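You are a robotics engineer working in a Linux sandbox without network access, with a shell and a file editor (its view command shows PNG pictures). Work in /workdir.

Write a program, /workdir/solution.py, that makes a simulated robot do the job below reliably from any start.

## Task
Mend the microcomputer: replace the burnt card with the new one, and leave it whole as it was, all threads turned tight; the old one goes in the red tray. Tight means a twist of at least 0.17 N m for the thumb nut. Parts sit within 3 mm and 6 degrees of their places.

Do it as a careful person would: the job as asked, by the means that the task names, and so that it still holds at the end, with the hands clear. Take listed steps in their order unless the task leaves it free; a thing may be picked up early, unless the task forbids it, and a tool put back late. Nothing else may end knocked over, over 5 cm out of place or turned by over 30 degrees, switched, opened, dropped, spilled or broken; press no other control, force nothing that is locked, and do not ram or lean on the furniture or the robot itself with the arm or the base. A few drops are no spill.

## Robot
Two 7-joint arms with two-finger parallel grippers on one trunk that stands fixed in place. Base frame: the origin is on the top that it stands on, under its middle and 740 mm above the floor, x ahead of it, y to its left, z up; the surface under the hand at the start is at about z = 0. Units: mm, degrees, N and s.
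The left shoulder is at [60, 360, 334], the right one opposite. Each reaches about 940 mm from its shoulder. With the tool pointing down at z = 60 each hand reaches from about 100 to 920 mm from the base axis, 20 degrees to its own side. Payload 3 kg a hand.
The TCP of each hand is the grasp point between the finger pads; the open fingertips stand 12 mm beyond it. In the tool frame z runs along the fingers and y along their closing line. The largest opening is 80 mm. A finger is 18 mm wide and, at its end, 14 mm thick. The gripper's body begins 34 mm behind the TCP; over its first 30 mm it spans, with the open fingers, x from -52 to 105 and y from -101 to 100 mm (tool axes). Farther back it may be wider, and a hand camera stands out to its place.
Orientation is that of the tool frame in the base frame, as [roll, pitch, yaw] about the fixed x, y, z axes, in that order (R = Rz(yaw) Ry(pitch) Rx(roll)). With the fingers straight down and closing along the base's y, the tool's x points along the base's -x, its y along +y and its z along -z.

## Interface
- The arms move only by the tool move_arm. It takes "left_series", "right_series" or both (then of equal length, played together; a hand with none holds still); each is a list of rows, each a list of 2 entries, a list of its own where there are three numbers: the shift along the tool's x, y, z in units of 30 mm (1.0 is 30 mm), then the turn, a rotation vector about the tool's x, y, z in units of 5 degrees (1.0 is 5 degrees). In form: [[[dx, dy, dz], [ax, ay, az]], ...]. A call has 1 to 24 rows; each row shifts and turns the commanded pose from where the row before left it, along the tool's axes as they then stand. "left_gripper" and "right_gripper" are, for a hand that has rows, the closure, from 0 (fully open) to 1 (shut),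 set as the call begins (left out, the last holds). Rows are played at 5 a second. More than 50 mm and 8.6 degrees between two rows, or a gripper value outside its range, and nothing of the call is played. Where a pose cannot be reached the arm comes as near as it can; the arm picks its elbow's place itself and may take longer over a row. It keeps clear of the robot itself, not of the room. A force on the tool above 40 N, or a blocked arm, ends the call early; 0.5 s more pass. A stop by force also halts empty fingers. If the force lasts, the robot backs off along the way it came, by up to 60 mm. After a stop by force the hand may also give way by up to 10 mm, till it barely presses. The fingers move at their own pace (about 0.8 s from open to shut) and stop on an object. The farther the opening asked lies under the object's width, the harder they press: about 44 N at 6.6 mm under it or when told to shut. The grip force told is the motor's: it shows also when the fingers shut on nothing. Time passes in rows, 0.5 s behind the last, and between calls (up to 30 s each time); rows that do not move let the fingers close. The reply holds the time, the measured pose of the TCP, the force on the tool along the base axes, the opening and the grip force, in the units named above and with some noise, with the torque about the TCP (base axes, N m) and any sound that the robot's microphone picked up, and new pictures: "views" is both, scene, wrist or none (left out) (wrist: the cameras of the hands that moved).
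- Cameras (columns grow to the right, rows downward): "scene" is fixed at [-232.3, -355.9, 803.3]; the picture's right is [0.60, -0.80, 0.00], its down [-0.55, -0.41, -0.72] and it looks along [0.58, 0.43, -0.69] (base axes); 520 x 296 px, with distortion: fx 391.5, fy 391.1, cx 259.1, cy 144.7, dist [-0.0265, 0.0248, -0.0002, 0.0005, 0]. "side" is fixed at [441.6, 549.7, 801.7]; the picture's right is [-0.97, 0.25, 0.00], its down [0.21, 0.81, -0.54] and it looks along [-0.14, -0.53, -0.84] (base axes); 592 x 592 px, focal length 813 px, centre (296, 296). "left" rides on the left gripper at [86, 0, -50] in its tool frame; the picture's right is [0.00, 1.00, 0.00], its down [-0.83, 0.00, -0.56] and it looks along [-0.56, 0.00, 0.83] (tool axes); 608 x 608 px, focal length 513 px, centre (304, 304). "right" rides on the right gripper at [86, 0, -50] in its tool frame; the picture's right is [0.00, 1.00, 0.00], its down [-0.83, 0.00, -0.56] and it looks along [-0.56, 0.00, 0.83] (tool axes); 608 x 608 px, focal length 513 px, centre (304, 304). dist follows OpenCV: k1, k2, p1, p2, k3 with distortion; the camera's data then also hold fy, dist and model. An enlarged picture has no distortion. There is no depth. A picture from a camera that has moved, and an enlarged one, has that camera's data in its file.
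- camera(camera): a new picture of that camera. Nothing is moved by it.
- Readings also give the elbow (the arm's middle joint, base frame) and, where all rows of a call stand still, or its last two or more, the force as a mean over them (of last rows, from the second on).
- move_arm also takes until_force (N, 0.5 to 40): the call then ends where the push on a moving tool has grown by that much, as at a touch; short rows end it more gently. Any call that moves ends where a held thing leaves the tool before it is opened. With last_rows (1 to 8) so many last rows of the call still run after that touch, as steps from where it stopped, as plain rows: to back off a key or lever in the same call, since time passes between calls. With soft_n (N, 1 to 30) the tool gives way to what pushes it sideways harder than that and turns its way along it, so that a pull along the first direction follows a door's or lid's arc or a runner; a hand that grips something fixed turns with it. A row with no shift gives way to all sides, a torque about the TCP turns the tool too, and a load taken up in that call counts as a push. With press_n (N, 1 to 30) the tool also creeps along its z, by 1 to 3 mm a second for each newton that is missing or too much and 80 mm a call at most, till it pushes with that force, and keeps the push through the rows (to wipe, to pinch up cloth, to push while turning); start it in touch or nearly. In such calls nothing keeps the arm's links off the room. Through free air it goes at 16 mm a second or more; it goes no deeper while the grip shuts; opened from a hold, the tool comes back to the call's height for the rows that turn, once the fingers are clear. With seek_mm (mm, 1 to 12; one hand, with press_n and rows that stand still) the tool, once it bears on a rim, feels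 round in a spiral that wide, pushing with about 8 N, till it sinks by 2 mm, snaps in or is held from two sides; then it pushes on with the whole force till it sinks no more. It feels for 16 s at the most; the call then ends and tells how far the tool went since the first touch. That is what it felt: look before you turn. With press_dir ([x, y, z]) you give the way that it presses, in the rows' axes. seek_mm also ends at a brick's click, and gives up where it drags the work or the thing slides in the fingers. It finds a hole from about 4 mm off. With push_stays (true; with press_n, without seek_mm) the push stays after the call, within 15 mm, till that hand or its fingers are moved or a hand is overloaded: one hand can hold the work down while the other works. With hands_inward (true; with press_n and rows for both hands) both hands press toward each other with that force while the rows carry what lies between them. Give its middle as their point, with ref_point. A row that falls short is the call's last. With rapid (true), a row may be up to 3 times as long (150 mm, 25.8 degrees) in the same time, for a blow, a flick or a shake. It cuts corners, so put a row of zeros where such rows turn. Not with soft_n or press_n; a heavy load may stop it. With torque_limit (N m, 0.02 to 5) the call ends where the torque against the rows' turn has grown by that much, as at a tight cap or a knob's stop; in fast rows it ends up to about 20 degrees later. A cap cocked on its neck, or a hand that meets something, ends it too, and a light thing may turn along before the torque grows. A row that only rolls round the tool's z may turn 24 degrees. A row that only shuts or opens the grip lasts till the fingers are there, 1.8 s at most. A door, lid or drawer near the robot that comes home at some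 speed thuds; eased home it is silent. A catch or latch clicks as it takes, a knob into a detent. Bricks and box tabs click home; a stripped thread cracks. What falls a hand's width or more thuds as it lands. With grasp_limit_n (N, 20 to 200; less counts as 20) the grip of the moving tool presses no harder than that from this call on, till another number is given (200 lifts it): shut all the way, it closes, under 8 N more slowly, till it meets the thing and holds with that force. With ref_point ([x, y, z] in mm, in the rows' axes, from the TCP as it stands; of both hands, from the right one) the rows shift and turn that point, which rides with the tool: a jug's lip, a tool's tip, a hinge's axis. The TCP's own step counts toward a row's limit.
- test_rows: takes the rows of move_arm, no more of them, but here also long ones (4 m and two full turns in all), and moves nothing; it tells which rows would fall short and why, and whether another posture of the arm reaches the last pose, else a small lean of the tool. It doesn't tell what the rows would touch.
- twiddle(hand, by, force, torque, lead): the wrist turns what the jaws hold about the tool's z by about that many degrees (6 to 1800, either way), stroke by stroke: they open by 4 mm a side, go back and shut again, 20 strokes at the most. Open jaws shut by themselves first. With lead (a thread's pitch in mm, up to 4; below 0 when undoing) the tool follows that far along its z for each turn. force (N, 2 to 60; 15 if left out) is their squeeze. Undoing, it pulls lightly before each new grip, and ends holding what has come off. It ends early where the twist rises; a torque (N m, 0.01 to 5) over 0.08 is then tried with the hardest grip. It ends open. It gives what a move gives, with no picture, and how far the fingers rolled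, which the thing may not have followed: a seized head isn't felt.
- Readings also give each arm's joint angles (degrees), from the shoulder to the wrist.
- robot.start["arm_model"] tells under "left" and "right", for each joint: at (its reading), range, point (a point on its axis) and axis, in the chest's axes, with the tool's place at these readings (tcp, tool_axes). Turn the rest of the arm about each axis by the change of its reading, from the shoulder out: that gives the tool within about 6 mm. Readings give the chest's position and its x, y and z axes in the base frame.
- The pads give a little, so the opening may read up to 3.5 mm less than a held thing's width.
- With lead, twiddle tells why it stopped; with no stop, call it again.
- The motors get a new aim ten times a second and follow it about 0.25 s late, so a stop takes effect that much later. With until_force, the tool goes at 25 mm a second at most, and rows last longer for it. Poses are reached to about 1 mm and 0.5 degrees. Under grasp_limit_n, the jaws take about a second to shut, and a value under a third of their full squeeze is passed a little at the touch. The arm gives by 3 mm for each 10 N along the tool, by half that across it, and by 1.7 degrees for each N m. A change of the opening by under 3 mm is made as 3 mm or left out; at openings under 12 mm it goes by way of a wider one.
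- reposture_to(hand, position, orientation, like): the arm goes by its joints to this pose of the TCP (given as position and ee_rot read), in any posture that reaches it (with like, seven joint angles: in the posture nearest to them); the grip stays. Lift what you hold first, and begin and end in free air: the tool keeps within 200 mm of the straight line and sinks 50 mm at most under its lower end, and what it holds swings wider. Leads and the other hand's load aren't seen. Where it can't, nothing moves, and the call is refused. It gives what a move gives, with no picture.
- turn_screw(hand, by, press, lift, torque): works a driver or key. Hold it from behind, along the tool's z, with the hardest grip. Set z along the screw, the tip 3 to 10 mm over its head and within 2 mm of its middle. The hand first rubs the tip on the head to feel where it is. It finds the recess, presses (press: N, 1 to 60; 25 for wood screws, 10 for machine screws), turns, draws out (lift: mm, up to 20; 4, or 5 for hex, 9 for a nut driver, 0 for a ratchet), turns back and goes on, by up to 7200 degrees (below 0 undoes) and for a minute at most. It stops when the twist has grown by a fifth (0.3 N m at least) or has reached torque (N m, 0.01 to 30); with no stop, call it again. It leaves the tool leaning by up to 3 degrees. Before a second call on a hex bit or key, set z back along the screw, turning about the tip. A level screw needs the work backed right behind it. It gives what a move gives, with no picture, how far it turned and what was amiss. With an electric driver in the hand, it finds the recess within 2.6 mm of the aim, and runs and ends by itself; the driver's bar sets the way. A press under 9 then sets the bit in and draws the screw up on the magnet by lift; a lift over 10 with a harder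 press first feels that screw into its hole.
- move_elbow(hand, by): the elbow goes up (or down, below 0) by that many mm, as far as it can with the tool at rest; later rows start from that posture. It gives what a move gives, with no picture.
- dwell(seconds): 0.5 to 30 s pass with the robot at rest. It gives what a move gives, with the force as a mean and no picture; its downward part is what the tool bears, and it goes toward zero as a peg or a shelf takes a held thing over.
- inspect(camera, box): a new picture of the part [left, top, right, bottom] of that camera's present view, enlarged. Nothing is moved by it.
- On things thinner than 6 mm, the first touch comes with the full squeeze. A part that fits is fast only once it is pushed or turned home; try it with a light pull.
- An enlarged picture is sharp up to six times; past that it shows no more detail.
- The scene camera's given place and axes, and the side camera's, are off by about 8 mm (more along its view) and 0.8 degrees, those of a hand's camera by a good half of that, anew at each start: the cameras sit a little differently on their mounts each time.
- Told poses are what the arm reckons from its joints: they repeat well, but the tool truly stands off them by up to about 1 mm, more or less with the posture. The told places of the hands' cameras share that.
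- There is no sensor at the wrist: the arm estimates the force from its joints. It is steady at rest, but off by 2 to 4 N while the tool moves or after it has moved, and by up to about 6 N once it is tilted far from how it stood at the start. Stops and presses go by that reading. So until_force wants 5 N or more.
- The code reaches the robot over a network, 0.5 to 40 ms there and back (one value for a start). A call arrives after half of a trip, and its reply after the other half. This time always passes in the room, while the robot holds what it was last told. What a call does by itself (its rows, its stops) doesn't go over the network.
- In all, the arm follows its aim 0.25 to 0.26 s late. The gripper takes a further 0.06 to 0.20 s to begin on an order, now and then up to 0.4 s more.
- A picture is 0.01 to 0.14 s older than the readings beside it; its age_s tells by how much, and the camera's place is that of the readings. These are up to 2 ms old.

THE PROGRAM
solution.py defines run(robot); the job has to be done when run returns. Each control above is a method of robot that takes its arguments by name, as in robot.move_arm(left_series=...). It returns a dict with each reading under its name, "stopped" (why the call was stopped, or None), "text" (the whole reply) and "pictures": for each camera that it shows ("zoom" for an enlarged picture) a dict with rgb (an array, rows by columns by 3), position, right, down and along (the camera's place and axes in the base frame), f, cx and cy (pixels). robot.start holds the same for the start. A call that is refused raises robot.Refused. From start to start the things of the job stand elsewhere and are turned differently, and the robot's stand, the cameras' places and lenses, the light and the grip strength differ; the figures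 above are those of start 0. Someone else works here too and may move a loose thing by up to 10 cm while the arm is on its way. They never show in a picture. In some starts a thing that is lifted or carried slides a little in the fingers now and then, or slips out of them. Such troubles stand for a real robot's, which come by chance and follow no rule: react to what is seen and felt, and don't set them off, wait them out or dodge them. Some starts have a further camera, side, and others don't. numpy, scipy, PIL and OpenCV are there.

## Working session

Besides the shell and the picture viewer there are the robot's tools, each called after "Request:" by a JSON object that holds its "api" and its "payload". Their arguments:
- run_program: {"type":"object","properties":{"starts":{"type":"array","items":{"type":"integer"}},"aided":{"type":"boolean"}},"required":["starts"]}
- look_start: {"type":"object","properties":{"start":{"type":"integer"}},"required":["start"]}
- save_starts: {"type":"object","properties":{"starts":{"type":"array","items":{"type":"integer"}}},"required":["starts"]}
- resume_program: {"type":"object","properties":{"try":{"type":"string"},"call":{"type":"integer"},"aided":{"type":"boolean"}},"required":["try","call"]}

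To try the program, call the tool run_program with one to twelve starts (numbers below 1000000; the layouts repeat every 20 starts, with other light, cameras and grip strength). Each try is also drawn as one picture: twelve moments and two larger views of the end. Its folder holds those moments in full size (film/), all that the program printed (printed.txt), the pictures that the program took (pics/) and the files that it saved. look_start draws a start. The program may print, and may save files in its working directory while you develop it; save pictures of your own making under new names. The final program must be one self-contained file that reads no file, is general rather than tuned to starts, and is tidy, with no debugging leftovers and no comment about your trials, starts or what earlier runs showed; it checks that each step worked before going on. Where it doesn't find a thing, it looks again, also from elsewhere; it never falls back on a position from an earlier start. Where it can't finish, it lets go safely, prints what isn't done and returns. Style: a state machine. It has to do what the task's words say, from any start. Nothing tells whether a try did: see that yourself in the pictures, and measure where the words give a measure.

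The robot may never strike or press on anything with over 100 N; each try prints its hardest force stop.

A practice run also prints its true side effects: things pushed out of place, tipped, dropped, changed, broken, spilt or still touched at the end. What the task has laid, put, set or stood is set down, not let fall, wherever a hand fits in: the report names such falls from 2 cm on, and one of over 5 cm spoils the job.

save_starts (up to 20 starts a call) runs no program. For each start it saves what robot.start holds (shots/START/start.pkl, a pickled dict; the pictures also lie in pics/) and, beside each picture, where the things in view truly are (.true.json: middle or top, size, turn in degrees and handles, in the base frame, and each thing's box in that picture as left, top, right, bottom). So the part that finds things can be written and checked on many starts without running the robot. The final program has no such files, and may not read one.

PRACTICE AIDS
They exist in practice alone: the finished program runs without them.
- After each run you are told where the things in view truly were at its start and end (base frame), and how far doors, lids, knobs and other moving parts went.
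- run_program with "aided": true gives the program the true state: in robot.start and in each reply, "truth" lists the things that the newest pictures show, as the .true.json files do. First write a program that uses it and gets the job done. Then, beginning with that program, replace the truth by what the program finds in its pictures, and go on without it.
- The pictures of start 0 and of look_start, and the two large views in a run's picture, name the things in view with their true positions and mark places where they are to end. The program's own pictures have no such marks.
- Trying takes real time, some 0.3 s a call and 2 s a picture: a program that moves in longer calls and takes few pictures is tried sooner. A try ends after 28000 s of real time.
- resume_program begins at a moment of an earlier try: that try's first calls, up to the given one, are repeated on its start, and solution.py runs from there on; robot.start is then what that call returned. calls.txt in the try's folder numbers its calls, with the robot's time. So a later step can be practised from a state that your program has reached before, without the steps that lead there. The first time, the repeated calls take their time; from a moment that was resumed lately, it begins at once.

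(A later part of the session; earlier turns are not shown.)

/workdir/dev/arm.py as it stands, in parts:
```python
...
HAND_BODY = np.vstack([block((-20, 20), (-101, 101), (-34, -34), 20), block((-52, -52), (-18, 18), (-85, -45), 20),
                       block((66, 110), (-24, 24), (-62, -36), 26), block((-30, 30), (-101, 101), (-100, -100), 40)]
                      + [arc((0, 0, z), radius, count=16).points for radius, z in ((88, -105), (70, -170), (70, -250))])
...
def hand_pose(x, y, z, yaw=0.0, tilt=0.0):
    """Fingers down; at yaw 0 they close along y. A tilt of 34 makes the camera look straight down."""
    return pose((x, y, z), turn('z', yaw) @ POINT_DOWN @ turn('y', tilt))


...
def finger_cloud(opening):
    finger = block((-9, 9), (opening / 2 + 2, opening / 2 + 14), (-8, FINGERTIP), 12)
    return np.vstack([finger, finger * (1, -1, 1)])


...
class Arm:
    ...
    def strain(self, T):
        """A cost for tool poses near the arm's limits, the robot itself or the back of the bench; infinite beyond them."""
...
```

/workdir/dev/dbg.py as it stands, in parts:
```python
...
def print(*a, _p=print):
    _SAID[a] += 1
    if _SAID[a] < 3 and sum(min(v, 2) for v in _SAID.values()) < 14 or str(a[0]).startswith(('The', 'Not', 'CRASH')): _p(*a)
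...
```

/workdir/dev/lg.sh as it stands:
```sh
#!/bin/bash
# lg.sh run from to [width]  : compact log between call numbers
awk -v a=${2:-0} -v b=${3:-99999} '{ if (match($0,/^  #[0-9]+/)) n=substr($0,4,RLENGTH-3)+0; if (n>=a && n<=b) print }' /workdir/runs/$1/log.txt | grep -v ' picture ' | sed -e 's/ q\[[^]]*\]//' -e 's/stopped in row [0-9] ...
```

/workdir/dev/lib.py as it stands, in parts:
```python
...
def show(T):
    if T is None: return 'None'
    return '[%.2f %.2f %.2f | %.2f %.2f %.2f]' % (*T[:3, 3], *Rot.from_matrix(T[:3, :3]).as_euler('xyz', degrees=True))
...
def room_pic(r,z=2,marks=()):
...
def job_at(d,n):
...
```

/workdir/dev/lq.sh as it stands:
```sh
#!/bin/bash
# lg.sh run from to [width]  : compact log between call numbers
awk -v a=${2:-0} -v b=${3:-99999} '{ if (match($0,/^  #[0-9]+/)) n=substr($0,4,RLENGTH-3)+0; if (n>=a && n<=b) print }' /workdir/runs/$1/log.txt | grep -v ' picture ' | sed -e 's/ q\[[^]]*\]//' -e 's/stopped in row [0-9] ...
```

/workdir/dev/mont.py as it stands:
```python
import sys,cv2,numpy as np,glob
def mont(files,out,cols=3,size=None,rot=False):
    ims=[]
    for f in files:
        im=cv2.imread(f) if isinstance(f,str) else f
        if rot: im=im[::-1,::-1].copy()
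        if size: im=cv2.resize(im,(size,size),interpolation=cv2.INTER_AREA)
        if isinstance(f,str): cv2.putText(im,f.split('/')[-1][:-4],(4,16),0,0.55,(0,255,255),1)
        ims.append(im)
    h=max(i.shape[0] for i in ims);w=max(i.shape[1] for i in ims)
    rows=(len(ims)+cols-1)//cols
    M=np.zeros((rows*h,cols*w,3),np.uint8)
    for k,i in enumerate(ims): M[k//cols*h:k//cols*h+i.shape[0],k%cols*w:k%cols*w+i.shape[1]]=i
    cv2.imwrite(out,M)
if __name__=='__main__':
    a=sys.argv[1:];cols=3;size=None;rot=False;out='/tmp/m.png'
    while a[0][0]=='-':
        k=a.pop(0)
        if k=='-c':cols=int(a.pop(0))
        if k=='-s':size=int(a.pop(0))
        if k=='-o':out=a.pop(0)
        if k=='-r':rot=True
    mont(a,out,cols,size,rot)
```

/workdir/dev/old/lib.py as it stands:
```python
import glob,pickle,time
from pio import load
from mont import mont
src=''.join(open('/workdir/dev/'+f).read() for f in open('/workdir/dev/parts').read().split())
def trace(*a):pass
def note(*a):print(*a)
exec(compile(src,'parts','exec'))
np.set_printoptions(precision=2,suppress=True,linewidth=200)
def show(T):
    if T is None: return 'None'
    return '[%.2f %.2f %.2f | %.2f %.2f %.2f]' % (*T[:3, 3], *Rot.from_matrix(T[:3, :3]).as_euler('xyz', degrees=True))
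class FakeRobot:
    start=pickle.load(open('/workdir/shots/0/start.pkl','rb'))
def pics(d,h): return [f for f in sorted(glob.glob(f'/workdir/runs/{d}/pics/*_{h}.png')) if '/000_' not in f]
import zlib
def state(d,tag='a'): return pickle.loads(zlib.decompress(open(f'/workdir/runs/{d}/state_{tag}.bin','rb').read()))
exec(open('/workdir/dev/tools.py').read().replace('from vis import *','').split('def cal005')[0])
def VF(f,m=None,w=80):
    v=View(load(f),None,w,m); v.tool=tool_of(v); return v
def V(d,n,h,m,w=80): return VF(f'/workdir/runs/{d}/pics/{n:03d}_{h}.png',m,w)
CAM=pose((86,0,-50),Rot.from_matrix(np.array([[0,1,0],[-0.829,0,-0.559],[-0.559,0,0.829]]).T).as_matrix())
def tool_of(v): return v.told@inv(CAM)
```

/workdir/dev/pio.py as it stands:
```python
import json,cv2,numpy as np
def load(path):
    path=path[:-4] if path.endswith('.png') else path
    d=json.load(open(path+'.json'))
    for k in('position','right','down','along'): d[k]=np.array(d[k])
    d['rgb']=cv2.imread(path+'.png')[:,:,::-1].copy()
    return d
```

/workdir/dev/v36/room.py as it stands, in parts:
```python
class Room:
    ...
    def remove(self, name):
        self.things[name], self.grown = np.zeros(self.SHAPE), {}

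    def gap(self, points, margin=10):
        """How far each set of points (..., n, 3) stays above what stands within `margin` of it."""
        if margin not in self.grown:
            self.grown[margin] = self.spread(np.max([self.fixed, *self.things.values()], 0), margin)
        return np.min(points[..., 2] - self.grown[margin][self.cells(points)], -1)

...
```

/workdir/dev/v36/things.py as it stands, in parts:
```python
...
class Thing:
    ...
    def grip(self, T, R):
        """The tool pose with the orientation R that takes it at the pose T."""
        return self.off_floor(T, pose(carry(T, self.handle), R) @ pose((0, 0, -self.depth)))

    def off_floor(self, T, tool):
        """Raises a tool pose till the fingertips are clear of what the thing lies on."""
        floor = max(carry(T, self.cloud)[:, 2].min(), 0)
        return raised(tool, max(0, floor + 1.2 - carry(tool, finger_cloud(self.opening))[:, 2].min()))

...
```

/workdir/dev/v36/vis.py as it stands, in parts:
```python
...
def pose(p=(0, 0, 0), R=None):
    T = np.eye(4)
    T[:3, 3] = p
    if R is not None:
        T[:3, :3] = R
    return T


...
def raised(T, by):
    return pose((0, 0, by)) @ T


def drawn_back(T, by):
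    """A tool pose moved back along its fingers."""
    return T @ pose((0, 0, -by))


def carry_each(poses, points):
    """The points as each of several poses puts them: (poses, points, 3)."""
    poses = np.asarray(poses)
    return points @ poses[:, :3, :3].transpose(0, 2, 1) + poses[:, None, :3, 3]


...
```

Request:
{"api": "run_program", "payload": {"starts": [166,167,168,169,170,171,172,173,174,175,178,181]}}

```text
start 166: the program ran to its end; ended at 768 s after 453 calls; force stops 0; side effects: none; picture: runs/037_start166/film.png
truly, at the start (base frame, mm): cage lid middle [280.0, -10.0, 115.0], turned -90.0 degrees; processor card middle [280.0, 32.0, 66.0], turned -90.0 degrees; new card middle [157.0, 144.0, 41.0], turned -77.0 degrees; program card middle [280.0, -24.0, 66.0], turned -90.0 degrees; serial card middle [280.0, -52.0, 66.0], turned -90.0 degrees; thumb nut middle [280.0, 62.0, 114.0], turned -90.0 degrees; thumb nut middle [280.0, -82.0, 114.0], turned -90.0 degrees; burnt card middle [280.0, 4.0, 66.0], turned -90.0 degrees; red tray top [324.0, -213.0, 4.0], turned 91.0 degrees; leaflet middle [602.0, -51.0, 133.0], turned -102.0 degrees; white rig board middle [423.0, -360.0, 11.0], turned -88.0 degrees; red tray middle [324.0, -213.0, 13.0], turned -89.0 degrees; red rig board middle [333.0, -360.0, 11.0], turned -93.0 degrees; nylon spacer middle [261.0, -307.0, 8.0], turned -90.0 degrees; leaflet middle [640.0, -520.0, 133.0], turned -90.0 degrees; nylon spacer middle [257.0, -350.0, 8.0], turned -90.0 degrees
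truly, at the end (base frame, mm): cage lid middle [278.0, -10.0, 115.0], turned -92.0 degrees; processor card middle [279.0, 33.0, 66.0], turned -92.0 degrees; new card middle [278.0, 5.0, 66.0], turned -92.0 degrees; program card middle [277.0, -23.0, 66.0], turned -92.0 degrees; serial card middle [276.0, -51.0, 66.0], turned -92.0 degrees; thumb nut middle [280.0, 63.0, 114.0], turned -180.0 degrees; thumb nut middle [276.0, -81.0, 114.0], turned -117.0 degrees; burnt card middle [317.0, -224.0, 7.0], turned -116.0 degrees; red tray top [324.0, -213.0, 4.0], turned 91.0 degrees; black cartridge middle [270.0, -976.0, 9.0], turned -84.0 degrees; pink chip case middle [267.0, -1054.0, 10.0], turned -95.0 degrees; white kit box left side middle [158.0, -1132.0, 2.0], turned to 0.0 degrees (shut 90.0, open 0.0); white kit box left front ear middle [60.0, -1132.0, 2.0], turned to -0.0 degrees (shut 90.0, open 0.0)
truly, parts that move: white kit box left side turns from 90 (shut) to 0 (open) degrees: 0 at the start, 0 to 0 on the way, 0 at the end; white kit box left front ear turns from 90 (shut) to 0 (open) degrees: -0 at the start, -0 to -0 on the way, -0 at the end
put the lid aside: the lid slipped out of the fingers
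The microcomputer is mended.

start 167: the program ran to its end; ended at 785 s after 464 calls; force stops 0; side effects: none; picture: runs/037_start167/film.png
truly, at the start (base frame, mm): cage lid middle [280.0, 90.0, 115.0], turned -90.0 degrees; new card middle [156.0, 141.0, 41.0], turned -102.0 degrees; program card middle [280.0, 76.0, 66.0], turned -90.0 degrees; serial card middle [280.0, 48.0, 66.0], turned -90.0 degrees; thumb nut middle [280.0, 162.0, 114.0], turned -90.0 degrees; thumb nut middle [280.0, 18.0, 114.0], turned -90.0 degrees; burnt card middle [280.0, 104.0, 66.0], turned -90.0 degrees; red tray top [248.0, -94.0, 4.0], turned 98.0 degrees; leaflet middle [637.0, 73.0, 133.0], turned -92.0 degrees; leaflet middle [640.0, -420.0, 133.0], turned -90.0 degrees; white rig board middle [423.0, -260.0, 11.0], turned -88.0 degrees; card cage middle [280.0, 90.0, 58.0], turned -90.0 degrees; red rig board middle [333.0, -260.0, 11.0], turned -93.0 degrees
truly, at the end (base frame, mm): cage lid middle [279.0, 86.0, 115.0], turned -89.0 degrees; new card middle [278.0, 101.0, 66.0], turned -89.0 degrees; program card middle [279.0, 73.0, 66.0], turned -89.0 degrees; serial card middle [280.0, 45.0, 66.0], turned -89.0 degrees; thumb nut middle [277.0, 159.0, 114.0], turned -137.0 degrees; thumb nut middle [280.0, 15.0, 114.0], turned 29.0 degrees; burnt card middle [241.0, -98.0, 7.0], turned -142.0 degrees; red tray top [248.0, -94.0, 4.0], turned 98.0 degrees; white kit box left side middle [158.0, -1032.0, 2.0], turned to 0.0 degrees (shut 90.0, open 0.0); white kit box left front ear middle [60.0, -1032.0, 2.0], turned to -0.0 degrees (shut 90.0, open 0.0); pink chip case middle [267.0, -954.0, 10.0], turned -95.0 degrees; black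 cartridge middle [270.0, -876.0, 9.0], turned -84.0 degrees; white kit box left back ear middle [253.0, -1032.0, 2.0], turned to 0.0 degrees (shut 90.0, open 0.0); white kit box front wall middle [63.0, -1140.0, 2.0], turned to -0.0 degrees (shut 90.0, open 0.0); white kit box middle [158.0, -1140.0, 2.0], turned -90.0 degrees; white kit box wall top middle [38.0, -1140.0, 2.0], turned to -0.0 degrees (shut 90.0, open 0.0)
truly, parts that move: white kit box left side turns from 90 (shut) to 0 (open) degrees: 0 at the start, 0 to 0 on the way, 0 at the end; white kit box left back ear turns from 90 (shut) to 0 (open) degrees: 0 at the start, 0 to 0 on the way, 0 at the end; white kit box left front ear turns from 90 (shut) to 0 (open) degrees: -0 at the start, -0 to -0 on the way, -0 at the end; white kit box front wall turns from 90 (shut) to 0 (open) degrees: -0 at the start, -0 to -0 on the way, -0 at the end; white kit box wall top turns from 90 (shut) to 0 (open) degrees: -0 at the start, -0 to -0 on the way, -0 at the end
put the new card in its slot: the new card does not go into its slot
set the right nut on its stud: the right nut is not where it was
The microcomputer is mended.

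start 168: the program ran to its end; ended at 174 s after 85 calls; force stops 0; side effects: none; picture: runs/037_start168/film.png
truly, at the start (base frame, mm): cage lid middle [230.0, -60.0, 115.0], turned -90.0 degrees; processor card middle [230.0, -18.0, 66.0], turned -90.0 degrees; new card middle [139.0, 103.0, 41.0], turned -106.0 degrees; program card middle [230.0, -74.0, 66.0], turned -90.0 degrees; serial card middle [230.0, -102.0, 66.0], turned -90.0 degrees; thumb nut middle [230.0, 12.0, 114.0], turned -90.0 degrees; thumb nut middle [230.0, -132.0, 114.0], turned -90.0 degrees; burnt card middle [230.0, -46.0, 66.0], turned -90.0 degrees; red tray top [206.0, -231.0, 4.0], turned 80.0 degrees; leaflet middle [494.0, -38.0, 133.0], turned -104.0 degrees; leaflet middle [590.0, -570.0, 133.0], turned -90.0 degrees; white rig board middle [373.0, -410.0, 11.0], turned -88.0 degrees; red rig board middle [283.0, -410.0, 11.0], turned -93.0 degrees; rig base middle [305.0, -570.0, 48.0], turned -90.0 degrees
truly, at the end (base frame, mm): cage lid middle [230.0, -60.0, 115.0], turned -90.0 degrees; processor card middle [230.0, -18.0, 66.0], turned -90.0 degrees; new card middle [139.0, 103.0, 41.0], turned -106.0 degrees; program card middle [230.0, -74.0, 66.0], turned -90.0 degrees; serial card middle [230.0, -102.0, 66.0], turned -90.0 degrees; thumb nut middle [230.0, 12.0, 114.0], turned -90.0 degrees; thumb nut middle [311.0, -87.0, 9.0], turned -34.0 degrees; burnt card middle [230.0, -46.0, 66.0], turned -90.0 degrees; red tray top [206.0, -231.0, 4.0], turned 80.0 degrees; black cartridge middle [220.0, -1026.0, 9.0], turned -84.0 degrees; pink chip case middle [217.0, -1104.0, 10.0], turned -95.0 degrees
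put the right nut aside: the right nut slipped out of the fingers
put the right nut aside: there is no way to take the right nut
put the right nut aside: there is no way to take the right nut
Not done: put the right nut aside; undo the left nut; put the left nut aside; put the lid aside; pull the burnt card; lay the burnt card in the tray; put the new card in its slot; press the new card home; put the lid on; set the right nut on its stud; tighten the right nut; set the left nut on its stud; tighten the left nut; take the hands away

start 169: the program ran to its end; ended at 812 s after 450 calls; force stops 0; side effects: none; picture: runs/037_start169/film.png
truly, at the start (base frame, mm): cage lid middle [180.0, 40.0, 115.0], turned -90.0 degrees; processor card middle [180.0, 82.0, 66.0], turned -90.0 degrees; new card middle [198.0, 197.0, 41.0], turned -109.0 degrees; program card middle [180.0, 26.0, 66.0], turned -90.0 degrees; serial card middle [180.0, -2.0, 66.0], turned -90.0 degrees; thumb nut middle [180.0, 112.0, 114.0], turned -90.0 degrees; thumb nut middle [180.0, -32.0, 114.0], turned -90.0 degrees; burnt card middle [180.0, 54.0, 66.0], turned -90.0 degrees; red tray top [161.0, -127.0, 4.0], turned 100.0 degrees; leaflet middle [426.0, 8.0, 133.0], turned -94.0 degrees; white rig board middle [323.0, -310.0, 11.0], turned -88.0 degrees; leaflet middle [540.0, -470.0, 133.0], turned -90.0 degrees; card stand middle [198.0, 198.0, 22.0], turned -109.0 degrees
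truly, at the end (base frame, mm): cage lid middle [177.0, 41.0, 115.0], turned -90.0 degrees; processor card middle [178.0, 83.0, 66.0], turned -90.0 degrees; new card middle [177.0, 55.0, 66.0], turned -90.0 degrees; program card middle [177.0, 27.0, 66.0], turned -90.0 degrees; serial card middle [177.0, -1.0, 66.0], turned -90.0 degrees; thumb nut middle [178.0, 113.0, 114.0], turned -168.0 degrees; thumb nut middle [177.0, -31.0, 114.0], turned -177.0 degrees; burnt card middle [147.0, -141.0, 7.0], turned -145.0 degrees; red tray top [160.0, -127.0, 4.0], turned 100.0 degrees; black cartridge middle [170.0, -926.0, 9.0], turned -84.0 degrees; pink chip case middle [167.0, -1004.0, 10.0], turned -95.0 degrees; white kit box left back ear middle [153.0, -1082.0, 2.0], turned to 0.0 degrees (shut 90.0, open 0.0); white kit box left side middle [58.0, -1082.0, 2.0], turned to 0.0 degrees (shut 90.0, open 0.0); teal t-shirt middle [205.0, 740.0, 24.0], its own corners (two of the hem, then the upper outer ends) [[221.0, 731.0, 28.0], [13.0, 774.0, 2.0], [135.0, 842.0, 1.0], [216.0, 838.0, 69.0]], the middle of its top edge [137.0, 893.0, 24.0], 21% lying open; white kit box left lid wing middle [247.0, -1092.0, 2.0], turned to 0.0 degrees (shut 90.0, open 0.0); white kit box left front ear middle [-40.0, -1082.0, 2.0], turned to -0.0 degrees (shut 90.0, open 0.0)
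truly, parts that move: white kit box left back ear turns from 90 (shut) to 0 (open) degrees: 0 at the start, 0 to 0 on the way, 0 at the end; white kit box left side turns from 90 (shut) to 0 (open) degrees: 0 at the start, 0 to 0 on the way, 0 at the end; white kit box left lid wing turns from 90 (shut) to 0 (open) degrees: 0 at the start, 0 to 0 on the way, 0 at the end; white kit box left front ear turns from 90 (shut) to 0 (open) degrees: -0 at the start, -0 to -0 on the way, -0 at the end
The microcomputer is mended.

start 170: the program ran to its end; ended at 787 s after 436 calls; force stops 0; side effects: none; picture: runs/037_start170/film.png
truly, at the start (base frame, mm): cage lid middle [280.0, 90.0, 115.0], turned -90.0 degrees; processor card middle [280.0, 132.0, 66.0], turned -90.0 degrees; new card middle [144.0, 150.0, 41.0], turned -61.0 degrees; program card middle [280.0, 76.0, 66.0], turned -90.0 degrees; serial card middle [280.0, 48.0, 66.0], turned -90.0 degrees; thumb nut middle [280.0, 162.0, 114.0], turned -90.0 degrees; thumb nut middle [280.0, 18.0, 114.0], turned -90.0 degrees; burnt card middle [280.0, 104.0, 66.0], turned -90.0 degrees; red tray top [174.0, -77.0, 4.0], turned 93.0 degrees; leaflet middle [640.0, -420.0, 133.0], turned -90.0 degrees; leaflet middle [527.0, 119.0, 133.0], turned -86.0 degrees; white rig board middle [423.0, -260.0, 11.0], turned -88.0 degrees; red rig board middle [333.0, -260.0, 11.0], turned -93.0 degrees
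truly, at the end (base frame, mm): cage lid middle [279.0, 88.0, 115.0], turned -88.0 degrees; processor card middle [278.0, 130.0, 66.0], turned -88.0 degrees; new card middle [279.0, 102.0, 66.0], turned -88.0 degrees; program card middle [280.0, 74.0, 66.0], turned -88.0 degrees; serial card middle [280.0, 46.0, 66.0], turned -88.0 degrees; thumb nut middle [277.0, 160.0, 114.0], turned -167.0 degrees; thumb nut middle [281.0, 16.0, 114.0], turned 178.0 degrees; burnt card middle [174.0, -95.0, 7.0], turned -85.0 degrees; red tray top [174.0, -78.0, 4.0], turned 93.0 degrees; white kit box left side middle [159.0, -1032.0, 2.0], turned to 0.0 degrees (shut 90.0, open 0.0); white kit box left front ear middle [61.0, -1032.0, 2.0], turned to -0.0 degrees (shut 90.0, open 0.0); pink chip case middle [267.0, -954.0, 10.0], turned -95.0 degrees; black cartridge middle [270.0, -876.0, 9.0], turned -84.0 degrees; white kit box left back ear middle [254.0, -1032.0, 2.0], turned to 0.0 degrees (shut 90.0, open 0.0); white kit box front wall middle [63.0, -1140.0, 2.0], turned to -0.0 degrees (shut 90.0, open 0.0); white kit box middle [159.0, -1140.0, 2.0], turned -90.0 degrees
truly, parts that move: white kit box left side turns from 90 (shut) to 0 (open) degrees: 0 at the start, 0 to 0 on the way, 0 at the end; white kit box left front ear turns from 90 (shut) to 0 (open) degrees: -0 at the start, -0 to -0 on the way, -0 at the end; white kit box left back ear turns from 90 (shut) to 0 (open) degrees: 0 at the start, 0 to 0 on the way, 0 at the end; white kit box front wall turns from 90 (shut) to 0 (open) degrees: -0 at the start, -0 to -0 on the way, -0 at the end
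The microcomputer is mended.

start 171: the program ran to its end; ended at 794 s after 454 calls; force stops 0; side effects: none; picture: runs/037_start171/film.png
truly, at the start (base frame, mm): cage lid middle [280.0, -10.0, 115.0], turned -90.0 degrees; new card middle [309.0, 138.0, 41.0], turned -113.0 degrees; program card middle [280.0, -24.0, 66.0], turned -90.0 degrees; serial card middle [280.0, -52.0, 66.0], turned -90.0 degrees; thumb nut middle [280.0, 62.0, 114.0], turned -90.0 degrees; thumb nut middle [280.0, -82.0, 114.0], turned -90.0 degrees; burnt card middle [280.0, 4.0, 66.0], turned -90.0 degrees; red tray top [306.0, -196.0, 4.0], turned 97.0 degrees; leaflet middle [549.0, -6.0, 133.0], turned -102.0 degrees; white rig board middle [423.0, -360.0, 11.0], turned -88.0 degrees; red tray middle [306.0, -196.0, 13.0], turned -83.0 degrees; red rig board middle [333.0, -360.0, 11.0], turned -93.0 degrees; nylon spacer middle [261.0, -307.0, 8.0], turned -90.0 degrees; nylon spacer middle [257.0, -350.0, 8.0], turned -90.0 degrees; card cage middle [280.0, -10.0, 58.0], turned -90.0 degrees; leaflet middle [640.0, -520.0, 133.0], turned -90.0 degrees
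truly, at the end (base frame, mm): cage lid middle [279.0, -11.0, 115.0], turned -90.0 degrees; processor card middle [280.0, 31.0, 66.0], turned -90.0 degrees; new card middle [280.0, 3.0, 66.0], turned -90.0 degrees; program card middle [280.0, -25.0, 66.0], turned -90.0 degrees; serial card middle [280.0, -53.0, 66.0], turned -90.0 degrees; thumb nut middle [280.0, 61.0, 114.0], turned -108.0 degrees; thumb nut middle [280.0, -83.0, 114.0], turned -7.0 degrees; burnt card middle [300.0, -207.0, 7.0], turned -120.0 degrees; red tray top [306.0, -196.0, 4.0], turned 97.0 degrees; black cartridge middle [270.0, -976.0, 9.0], turned -84.0 degrees; pink chip case middle [267.0, -1054.0, 10.0], turned -95.0 degrees; white kit box left side middle [158.0, -1132.0, 2.0], turned to 0.0 degrees (shut 90.0, open 0.0); white kit box left front ear middle [60.0, -1132.0, 2.0], turned to -0.0 degrees (shut 90.0, open 0.0)
truly, parts that move: white kit box left side turns from 90 (shut) to 0 (open) degrees: 0 at the start, 0 to 0 on the way, 0 at the end; white kit box left front ear turns from 90 (shut) to 0 (open) degrees: -0 at the start, -0 to -0 on the way, -0 at the end
put the new card in its slot: the new card slipped out of the fingers
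The microcomputer is mended.

start 172: the program ran to its end; ended at 794 s after 447 calls; force stops 0; side effects: none; picture: runs/037_start172/film.png
truly, at the start (base frame, mm): cage lid middle [230.0, 40.0, 115.0], turned -90.0 degrees; processor card middle [230.0, 82.0, 66.0], turned -90.0 degrees; new card middle [269.0, 215.0, 41.0], turned -66.0 degrees; program card middle [230.0, 26.0, 66.0], turned -90.0 degrees; serial card middle [230.0, -2.0, 66.0], turned -90.0 degrees; thumb nut middle [230.0, 112.0, 114.0], turned -90.0 degrees; thumb nut middle [230.0, -32.0, 114.0], turned -90.0 degrees; burnt card middle [230.0, 54.0, 66.0], turned -90.0 degrees; red tray top [247.0, -162.0, 4.0], turned 0.0 degrees; leaflet middle [590.0, -470.0, 133.0], turned -90.0 degrees; leaflet middle [501.0, 22.0, 133.0], turned -106.0 degrees; red rig board middle [283.0, -310.0, 11.0], turned -93.0 degrees
truly, at the end (base frame, mm): cage lid middle [231.0, 41.0, 115.0], turned -90.0 degrees; processor card middle [230.0, 83.0, 66.0], turned -90.0 degrees; new card middle [230.0, 55.0, 66.0], turned -90.0 degrees; program card middle [230.0, 27.0, 66.0], turned -90.0 degrees; serial card middle [231.0, -1.0, 66.0], turned -90.0 degrees; thumb nut middle [230.0, 113.0, 114.0], turned -165.0 degrees; thumb nut middle [231.0, -31.0, 114.0], turned 169.0 degrees; burnt card middle [244.0, -168.0, 7.0], turned -119.0 degrees; red tray top [247.0, -162.0, 4.0], turned 0.0 degrees; black cartridge middle [220.0, -926.0, 9.0], turned -84.0 degrees; pink chip case middle [217.0, -1004.0, 10.0], turned -95.0 degrees; white kit box left side middle [109.0, -1082.0, 2.0], turned to 0.0 degrees (shut 90.0, open 0.0); white kit box left back ear middle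 [204.0, -1082.0, 2.0], turned to 0.0 degrees (shut 90.0, open 0.0); white kit box left front ear middle [11.0, -1082.0, 2.0], turned to -0.0 degrees (shut 90.0, open 0.0)
truly, parts that move: white kit box left side turns from 90 (shut) to 0 (open) degrees: 0 at the start, 0 to 0 on the way, 0 at the end; white kit box left back ear turns from 90 (shut) to 0 (open) degrees: 0 at the start, 0 to 0 on the way, 0 at the end; white kit box left front ear turns from 90 (shut) to 0 (open) degrees: -0 at the start, -0 to -0 on the way, -0 at the end
The microcomputer is mended.

start 173: the program ran to its end; ended at 772 s after 458 calls; force stops 0; side effects: none; picture: runs/037_start173/film.png
truly, at the start (base frame, mm): cage lid middle [280.0, 40.0, 115.0], turned -90.0 degrees; new card middle [292.0, 207.0, 41.0], turned -72.0 degrees; thumb nut middle [280.0, 112.0, 114.0], turned -90.0 degrees; thumb nut middle [280.0, -32.0, 114.0], turned -90.0 degrees; red tray top [332.0, -161.0, 4.0], turned 86.0 degrees; leaflet middle [577.0, 145.0, 133.0], turned -71.0 degrees; leaflet middle [640.0, -470.0, 133.0], turned -90.0 degrees; white rig board middle [423.0, -310.0, 11.0], turned -88.0 degrees; red tray middle [332.0, -161.0, 13.0], turned -94.0 degrees; red rig board middle [333.0, -310.0, 11.0], turned -93.0 degrees
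truly, at the end (base frame, mm): cage lid middle [276.0, 40.0, 115.0], turned -91.0 degrees; new card middle [277.0, 54.0, 66.0], turned -91.0 degrees; program card middle [276.0, 26.0, 66.0], turned -91.0 degrees; serial card middle [275.0, -2.0, 66.0], turned -91.0 degrees; thumb nut middle [278.0, 112.0, 114.0], turned 30.0 degrees; thumb nut middle [275.0, -32.0, 114.0], turned -86.0 degrees; burnt card middle [327.0, -173.0, 7.0], turned -115.0 degrees; red tray top [332.0, -161.0, 4.0], turned 86.0 degrees; black cartridge middle [270.0, -926.0, 9.0], turned -84.0 degrees; white kit box left side middle [159.0, -1082.0, 2.0], turned to 0.0 degrees (shut 90.0, open 0.0); white kit box left front ear middle [61.0, -1082.0, 2.0], turned to -0.0 degrees (shut 90.0, open 0.0); pink chip case middle [267.0, -1004.0, 10.0], turned -95.0 degrees; white kit box left back ear middle [254.0, -1082.0, 2.0], turned to 0.0 degrees (shut 90.0, open 0.0)
truly, parts that move: white kit box left side turns from 90 (shut) to 0 (open) degrees: 0 at the start, 0 to 0 on the way, 0 at the end; white kit box left front ear turns from 90 (shut) to 0 (open) degrees: -0 at the start, -0 to -0 on the way, -0 at the end; white kit box left back ear turns from 90 (shut) to 0 (open) degrees: 0 at the start, 0 to 0 on the way, 0 at the end
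put the left nut aside: the left nut slipped out of the fingers
put the new card in its slot: the new card does not go into its slot
The microcomputer is mended.

start 174: the program ran to its end; ended at 817 s after 456 calls; force stops 0; side effects: none; picture: runs/037_start174/film.png
truly, at the start (base frame, mm): cage lid middle [230.0, -10.0, 115.0], turned -90.0 degrees; processor card middle [230.0, 32.0, 66.0], turned -90.0 degrees; new card middle [145.0, 135.0, 41.0], turned -127.0 degrees; program card middle [230.0, -24.0, 66.0], turned -90.0 degrees; serial card middle [230.0, -52.0, 66.0], turned -90.0 degrees; thumb nut middle [230.0, 62.0, 114.0], turned -90.0 degrees; thumb nut middle [230.0, -82.0, 114.0], turned -90.0 degrees; burnt card middle [230.0, 4.0, 66.0], turned -90.0 degrees; red tray top [290.0, -223.0, 4.0], turned 96.0 degrees; leaflet middle [590.0, -520.0, 133.0], turned -90.0 degrees; leaflet middle [544.0, -53.0, 133.0], turned -77.0 degrees; white rig board middle [373.0, -360.0, 11.0], turned -88.0 degrees; red rig board middle [283.0, -360.0, 11.0], turned -93.0 degrees; red tray middle [290.0, -223.0, 13.0], turned -84.0 degrees; rig base middle [305.0, -520.0, 48.0], turned -90.0 degrees; card cage middle [230.0, -10.0, 58.0], turned -90.0 degrees
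truly, at the end (base frame, mm): cage lid middle [226.0, -9.0, 115.0], turned -90.0 degrees; processor card middle [226.0, 33.0, 66.0], turned -90.0 degrees; new card middle [226.0, 5.0, 66.0], turned -90.0 degrees; program card middle [226.0, -23.0, 66.0], turned -90.0 degrees; serial card middle [227.0, -51.0, 66.0], turned -90.0 degrees; thumb nut middle [226.0, 63.0, 114.0], turned -142.0 degrees; thumb nut middle [227.0, -81.0, 114.0], turned -96.0 degrees; burnt card middle [287.0, -236.0, 7.0], turned -101.0 degrees; red tray top [290.0, -223.0, 4.0], turned 96.0 degrees; black cartridge middle [220.0, -976.0, 9.0], turned -84.0 degrees; pink chip case middle [217.0, -1054.0, 10.0], turned -95.0 degrees; white kit box left side middle [108.0, -1132.0, 2.0], turned to 0.0 degrees (shut 90.0, open 0.0); white kit box left back ear middle [203.0, -1132.0, 2.0], turned to 0.0 degrees (shut 90.0, open 0.0)
truly, parts that move: white kit box left side turns from 90 (shut) to 0 (open) degrees: 0 at the start, 0 to 0 on the way, 0 at the end; white kit box left back ear turns from 90 (shut) to 0 (open) degrees: 0 at the start, 0 to 0 on the way, 0 at the end
put the new card in its slot: the new card does not go into its slot
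The microcomputer is mended.

start 175: the program ran to its end; ended at 871 s after 475 calls; force stops 0; side effects: none; picture: runs/037_start175/film.png
truly, at the start (base frame, mm): cage lid middle [180.0, -10.0, 115.0], turned -90.0 degrees; processor card middle [180.0, 32.0, 66.0], turned -90.0 degrees; new card middle [128.0, 171.0, 41.0], turned -86.0 degrees; program card middle [180.0, -24.0, 66.0], turned -90.0 degrees; serial card middle [180.0, -52.0, 66.0], turned -90.0 degrees; thumb nut middle [180.0, 62.0, 114.0], turned -90.0 degrees; thumb nut middle [180.0, -82.0, 114.0], turned -90.0 degrees; burnt card middle [180.0, 4.0, 66.0], turned -90.0 degrees; red tray top [140.0, -199.0, 4.0], turned 114.0 degrees; leaflet middle [417.0, -26.0, 133.0], turned -72.0 degrees; white rig board middle [323.0, -360.0, 11.0], turned -88.0 degrees; red rig board middle [233.0, -360.0, 11.0], turned -93.0 degrees; leaflet middle [540.0, -520.0, 133.0], turned -90.0 degrees; nylon spacer middle [161.0, -307.0, 8.0], turned -90.0 degrees; red tray middle [140.0, -199.0, 13.0], turned -66.0 degrees; card cage middle [180.0, -10.0, 58.0], turned -90.0 degrees
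truly, at the end (base frame, mm): cage lid middle [178.0, -10.0, 115.0], turned -89.0 degrees; processor card middle [177.0, 32.0, 66.0], turned -89.0 degrees; new card middle [178.0, 4.0, 66.0], turned -89.0 degrees; program card middle [178.0, -24.0, 66.0], turned -89.0 degrees; serial card middle [179.0, -52.0, 66.0], turned -89.0 degrees; thumb nut middle [177.0, 62.0, 114.0], turned -146.0 degrees; thumb nut middle [179.0, -82.0, 114.0], turned -103.0 degrees; burnt card middle [146.0, -214.0, 7.0], turned -62.0 degrees; red tray top [141.0, -199.0, 4.0], turned 114.0 degrees; black cartridge middle [170.0, -976.0, 9.0], turned -84.0 degrees; pink chip case middle [167.0, -1054.0, 10.0], turned -95.0 degrees; white kit box left back ear middle [153.0, -1132.0, 2.0], turned to 0.0 degrees (shut 90.0, open 0.0); white kit box left side middle [58.0, -1132.0, 2.0], turned to 0.0 degrees (shut 90.0, open 0.0)
truly, parts that move: white kit box left back ear turns from 90 (shut) to 0 (open) degrees: 0 at the start, 0 to 0 on the way, 0 at the end; white kit box left side turns from 90 (shut) to 0 (open) degrees: 0 at the start, 0 to 0 on the way, 0 at the end
The microcomputer is mended.

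start 178: the program ran to its end; ended at 788 s after 451 calls; force stops 0; side effects: none; picture: runs/037_start178/film.png
truly, at the start (base frame, mm): cage lid middle [230.0, 90.0, 115.0], turned -90.0 degrees; processor card middle [230.0, 132.0, 66.0], turned -90.0 degrees; new card middle [102.0, 117.0, 41.0], turned -128.0 degrees; program card middle [230.0, 76.0, 66.0], turned -90.0 degrees; serial card middle [230.0, 48.0, 66.0], turned -90.0 degrees; thumb nut middle [230.0, 162.0, 114.0], turned -90.0 degrees; thumb nut middle [230.0, 18.0, 114.0], turned -90.0 degrees; burnt card middle [230.0, 104.0, 66.0], turned -90.0 degrees; red tray top [263.0, -102.0, 4.0], turned 118.0 degrees; leaflet middle [515.0, 185.0, 133.0], turned -85.0 degrees; white rig board middle [373.0, -260.0, 11.0], turned -88.0 degrees; leaflet middle [590.0, -420.0, 133.0], turned -90.0 degrees
truly, at the end (base frame, mm): cage lid middle [228.0, 89.0, 115.0], turned -88.0 degrees; processor card middle [228.0, 131.0, 66.0], turned -88.0 degrees; new card middle [228.0, 103.0, 66.0], turned -88.0 degrees; program card middle [229.0, 75.0, 66.0], turned -88.0 degrees; serial card middle [230.0, 47.0, 66.0], turned -88.0 degrees; thumb nut middle [227.0, 161.0, 114.0], turned -130.0 degrees; thumb nut middle [231.0, 17.0, 114.0], turned -167.0 degrees; burnt card middle [257.0, -113.0, 7.0], turned -124.0 degrees; red tray top [263.0, -102.0, 4.0], turned 118.0 degrees; pink chip case middle [217.0, -954.0, 10.0], turned -95.0 degrees; white kit box left side middle [108.0, -1032.0, 2.0], turned to 0.0 degrees (shut 90.0, open 0.0); black cartridge middle [220.0, -876.0, 9.0], turned -84.0 degrees; white kit box left back ear middle [203.0, -1032.0, 2.0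], turned to 0.0 degrees (shut 90.0, open 0.0); white kit box left front ear middle [10.0, -1032.0, 2.0], turned to -0.0 degrees (shut 90.0, open 0.0); teal t-shirt middle [255.0, 790.0, 24.0], its own corners (two of the hem, then the upper outer ends) [[271.0, 781.0, 28.0], [63.0, 824.0, 2.0], [185.0, 892.0, 1.0], [266.0, 888.0, 69.0]], the middle of its top edge [187.0, 943.0, 24.0], 21% lying open; white kit box middle [108.0, -1140.0, 2.0], turned -90.0 degrees
truly, parts that move: white kit box left side turns from 90 (shut) to 0 (open) degrees: 0 at the start, 0 to 0 on the way, 0 at the end; white kit box left lid wing turns from 90 (shut) to 0 (open) degrees: 0 at the start, 0 to 0 on the way, 0 at the end; white kit box left back ear turns from 90 (shut) to 0 (open) degrees: 0 at the start, 0 to 0 on the way, 0 at the end; white kit box left front ear turns from 90 (shut) to 0 (open) degrees: -0 at the start, -0 to -0 on the way, -0 at the end
The microcomputer is mended.

start 181: the program ran to its end; ended at 1097 s after 618 calls; force stops 0; side effects: none; picture: runs/037_start181/film.png
truly, at the start (base frame, mm): cage lid middle [180.0, 40.0, 115.0], turned -90.0 degrees; processor card middle [180.0, 82.0, 66.0], turned -90.0 degrees; new card middle [89.0, 186.0, 41.0], turned -96.0 degrees; program card middle [180.0, 26.0, 66.0], turned -90.0 degrees; serial card middle [180.0, -2.0, 66.0], turned -90.0 degrees; thumb nut middle [180.0, 112.0, 114.0], turned -90.0 degrees; thumb nut middle [180.0, -32.0, 114.0], turned -90.0 degrees; burnt card middle [180.0, 54.0, 66.0], turned -90.0 degrees; red tray top [114.0, -157.0, 4.0], turned 69.0 degrees; leaflet middle [444.0, 163.0, 133.0], turned -86.0 degrees; leaflet middle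 [540.0, -470.0, 133.0], turned -90.0 degrees; white rig board middle [323.0, -310.0, 11.0], turned -88.0 degrees
truly, at the end (base frame, mm): cage lid middle [178.0, 42.0, 115.0], turned -88.0 degrees; processor card middle [176.0, 84.0, 66.0], turned -88.0 degrees; new card middle [177.0, 56.0, 66.0], turned -88.0 degrees; program card middle [178.0, 28.0, 66.0], turned -88.0 degrees; serial card middle [179.0, 0.0, 66.0], turned -88.0 degrees; thumb nut middle [175.0, 114.0, 114.0], turned 127.0 degrees; thumb nut middle [180.0, -29.0, 114.0], turned 77.0 degrees; burnt card middle [114.0, -171.0, 7.0], turned -79.0 degrees; red tray top [114.0, -157.0, 4.0], turned 69.0 degrees; black cartridge middle [170.0, -926.0, 9.0], turned -84.0 degrees; pink chip case middle [167.0, -1004.0, 10.0], turned -95.0 degrees; white kit box left back ear middle [154.0, -1082.0, 2.0], turned to 0.0 degrees (shut 90.0, open 0.0); white kit box left side middle [59.0, -1082.0, 2.0], turned to 0.0 degrees (shut 90.0, open 0.0); teal t-shirt middle [205.0, 740.0, 24.0], its own corners (two of the hem, then the upper outer ends) [[220.0, 731.0, 28.0], [13.0, 774.0, 2.0], [135.0, 842.0, 1.0], [215.0, 838.0, 69.0]], the middle of its top edge [137.0, 893.0, 24.0], 21% lying open; white kit box left lid wing middle [248.0, -1092.0, 2.0], turned to 0.0 degrees (shut 90.0, open 0.0); white kit box left front ear middle [-39.0, -1082.0, 2.0], turned to -0.0 degrees (shut 90.0, open 0.0)
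truly, parts that move: white kit box left side turns from 90 (shut) to 0 (open) degrees: 0 at the start, 0 to 0 on the way, 0 at the end; white kit box left lid wing turns from 90 (shut) to 0 (open) degrees: 0 at the start, 0 to 0 on the way, 0 at the end; white kit box left front ear turns from 90 (shut) to 0 (open) degrees: -0 at the start, -0 to -0 on the way, -0 at the end; white kit box left back ear turns from 90 (shut) to 0 (open) degrees: 0 at the start, 0 to 0 on the way, 0 at the end
press the new card home: the new card has not snapped in
put the lid on: the lid does not go over the studs
put the lid on: the lid has moved
The microcomputer is mended.
```

```bash
cd /workdir/dev; ./lq.sh 037_start168 56 86 170 | head -50; ls ../runs/037_start168/*.bin; sed -n 1,200p lib.py | grep -E "^def "
```

```text
#56 t109.6 L roll_to<grip_on_stud<undo p[229.3 -132.7 126.6] y-256.5 F[-1.8, -1.2, 0.2] T0.16 w33.1 
#57 t110.3 L go<grip_on_stud<undo p[229.4 -132.6 127.9] y-255.7 F[-1.9, -0.9, -0.2] T0.1 w33.1 
#58 t111.6 L shut<grip_on_stud<undo p[229.5 -132.6 127.8] y-255.7 F[-1.9, -0.7, -0.1] T0.12 w23.9 
#59 t114.6 L roll_to<undo p[228.8 -132.3 128.3] y24.4 F[-2.7, 0.8, 2.2] T-0.01 w23.9 
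AT right nut [ 229.4 -132.5  118.2] yaw 0.4 tilt 0.0
#60 t116.0 L feel<undo p[228.8 -132.3 128.3] y24.3 F[-0.5, -0.7, -0.6] T0.02 w23.9 TOUCH
#61 t117.4 L open<undo p[230.1 -132.4 128.3] y24.3 F[-0.4, -1.2, -0.3] T0.06 w33.1 
#62 t120.3 L roll_to<grip_on_stud<undo p[229.8 -132.0 128.3] y-256.8 F[-0.2, -0.9, -1.5] T0.15 w33.1 
#63 t121.0 L go<grip_on_stud<undo p[229.6 -132.9 128.2] y-255.5 F[0.0, -0.4, -1.5] T0.13 w33.1 
#64 t122.2 L shut<grip_on_stud<undo p[229.7 -132.9 128.1] y-255.5 F[0.0, -0.4, -1.5] T0.08 w22.8 
#65 t125.1 L roll_to<undo p[228.8 -132.3 128.6] y24.3 F[-1.9, 0.5, 2.7] T0.07 w22.8 
AT right nut [ 229.4 -132.5  118.9] yaw 0.4 tilt 0.0
#66 t126.5 L feel<undo p[228.8 -132.3 128.6] y24.3 F[0.2, -1.4, 0.1] T0.08 w22.8 TOUCH
#67 t127.4 L open<undo p[228.8 -132.3 128.6] y24.3 F[0.9, -2.0, 0.4] T0.08 w32.7 
#68 t130.4 L roll_to<grip_on_stud<undo p[229.3 -132.8 128.7] y-256.5 F[-1.3, -1.2, -0.6] T0.07 w32.7 
#69 t131.1 L go<grip_on_stud<undo p[229.3 -133.0 128.6] y-255.9 F[-1.7, -1.2, -0.9] T0.0 w32.7 
#70 t132.3 L shut<grip_on_stud<undo p[229.2 -132.3 128.6] y-255.9 F[-1.3, -1.6, -0.6] T0.09 w23.6 
#71 t135.2 L roll_to<undo p[229.4 -132.4 129.1] y24.4 F[-0.3, -0.3, 1.8] T0.05 w23.6 
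AT right nut [ 229.4 -132.5  119.7] yaw 0.4 tilt 0.0
#72 t136.9 L feel<undo p[229.3 -132.1 134.7] y24.2 F[0.0, -0.3, -1.8] T0.04 w23.6 
#73 t138.2 L feel<lift<undo p[229.4 -132.1 144.5] y24.1 F[-0.4, -0.5, -2.5] T-0.06 w23.6 
hold [-0.26 -0.32 1.23 | -178.12 0.06 -90.05] lean 1.9 share 0.96
AT right nut [ 230.  -132.2  134.8] yaw -65.9 tilt 1.8
STATE put the right nut aside call 74
spot [292 148 0 | 0 0 15]
routes [ 289.  284.  292.  299.  305.  302.  293.  285.  285.  285.  292.  970. 1072.  933.  303.  278.  284.]
#75 t139.2 L go<rise<travel p[229.1 -132.5 160.0] y24.2 F[-0.4, -1.6, -0.9] T0.15 w23.2 
#76 t141.9 L travel<touch_bench<put_down p[308.5 -50.1 114.9] y15.2 F[-0.2, -1.4, 0.3] T0.05 w0.0 heard: thud | the held thing left the tool; the commanded pose is now th
TROUBLE put the right nut aside the right nut slipped out of the fingers
#77 t144.2 L feel<back_off p[308.0 -50.1 160.3] y15.3 F[-0.5, -1.5, -1.0] T-0.03 w0.0 
STATE put the right nut aside call 77
#78 t147.6 L travel<views_of<locate p[309.4 -47.1 163.8] y-100.4 F[0.0, -0.1, 0.0] T0.09 w80.2 
#80 t150.1 L travel<views_of<locate p[312.6 -50.3 165.0] y-180.0 F[-1.6, -1.6, -0.4] T0.13 w80.2 
examine right nut [308.81 -50.38  15.  ] 1.4 [310.99 -87.26 16.50 | -1.31 1.83 -0.09]
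AT right nut [311.  -87.3   8. ] yaw -0.1 tilt 0.0
TROUBLE put the right nut aside there is no way to take the right nut
#82 t155.6 L feel<back_off p[312.6 -50.5 210.2] y-179.8 F[-0.3, -0.9, -1.5] T-0.11 w80.2 
STATE put the right nut aside call 82
TROUBLE put the right nut aside there is no way to take the right nut
STATE put the right nut aside call 82
TROUBLE put the right nut aside there is no way to take the right nut
STATE put the right nut aside call 82
TROUBLE put the right nut aside there is no way to take the right nut
STATE put the right nut aside call 82
TROUBLE put the right nut aside there is no way to take the right nut
STATE put the right nut aside call 82
TROUBLE put the right nut aside there is no way to take the right nut
STATE put the right nut aside call 82
TROUBLE put the right nut aside there is no way to take the right nut
STATE put the right nut aside call 82
../runs/037_start168/state_0000.bin
../runs/037_start168/state_0026.bin
../runs/037_start168/state_0074.bin
../runs/037_start168/state_0077.bin
../runs/037_start168/state_0082.bin
def trace(*a):pass
def note(*a):print(*a)
def compare(*a):pass
def show(T):
def pics(d,h): return [f for f in sorted(glob.glob(f'/workdir/runs/{d}/pics/*_{h}.png')) if '/000_' not in f]
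def state(d,tag='a'): return pickle.loads(zlib.decompress(open(f'/workdir/runs/{d}/state_{tag}.bin','rb').read()))
def tool_of(v): return v.told@inv(CAM)
def VF(f,m=None,w=80):
def V(d,n,h,m,w=80): return VF(f'/workdir/runs/{d}/pics/{n:03d}_{h}.png',m,w)
def picfile(d,n):
def st(d,n=None):
def VC(d,n,w=None):
def room_of(s):
def room_pic(r,z=2,marks=()):
def note(*a):pass
def ex(thing,d,calls,place,last=None,pic=False):
def job_at(d,n):
```

View /workdir/runs/037_start168/film.png

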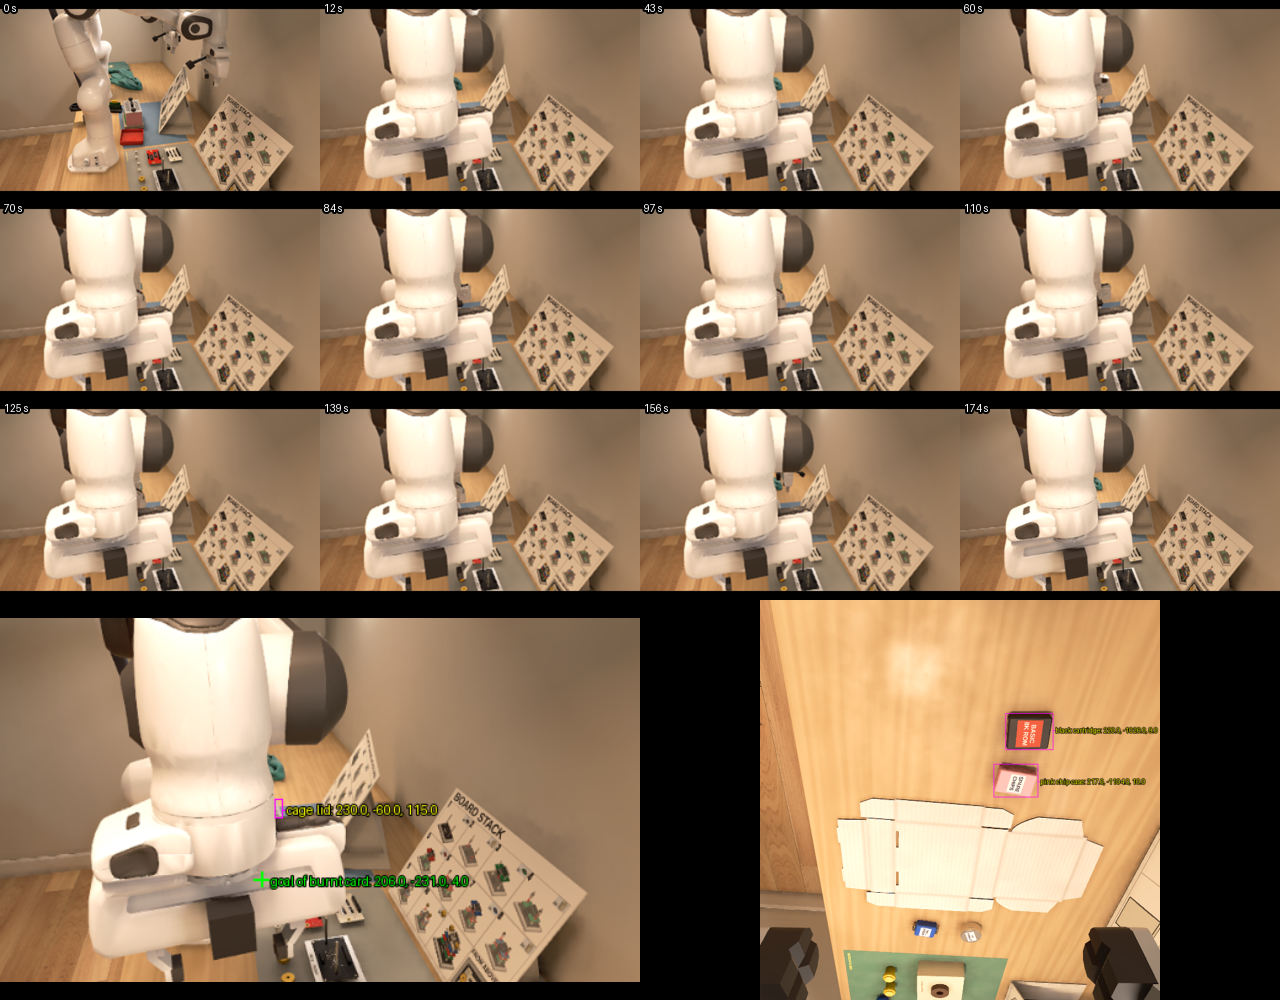

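```bash
cd /workdir/dev; grep leaflet ../runs/037_start168/log.txt | head -2; cat > t35.py <<'EOF'
from lib import *
import time
job=job_at('037_start168',82); nut=job.nuts[0]; r=job.room; r.remove(nut.name)
print(show(nut.T))
def grips(T,yaws,tilts,asides,ups=(0,)):
    out=[];keys=[]
    for yaw,tilt,aside,up in product(yaws,tilts,asides,ups):
        out.append(raised(nut.off_floor(T, nut.grip(T, hand_pose(0,0,0,yaw,tilt)[:3,:3])@pose((aside,0,0))),up)); keys.append((yaw,tilt,aside,up))
    return np.array(out),keys
G,K=grips(nut.T,range(0,360,5),range(-24,52,4),(0,6,-6,10),(0,4))
for m in (4,0):
    ok=np.ones(len(G),bool)
    for back in (0,25):
        t=drawn_back(G,back)
        ok&=(r.gap(carry_each(t,HAND_BODY),m)>=4)&(r.gap(carry_each(t,finger_cloud(36)),m)>=0.5)
    print(m,ok.sum(),[ (K[k],round(float(job.left.strain(G[k]))),) for k in np.nonzero(ok)[0][:25] if np.isfinite(job.left.strain(G[k]))])
    print('  right',sum(np.isfinite(job.right.strain(G[k])) for k in np.nonzero(ok)[0]))
cv2.imwrite('v.png',room_pic(r,3,[nut.T[:3,3]]))
EOF
./py < t35.py
```

```text
leaflet 0.79 [404.00 -12.00 0.00 | 0.00 0.00 -14.00]
[310.99 -87.26 16.50 | 0.00 0.00 -0.09]
4 0 []
  right 0
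0 0 []
  right 0
```

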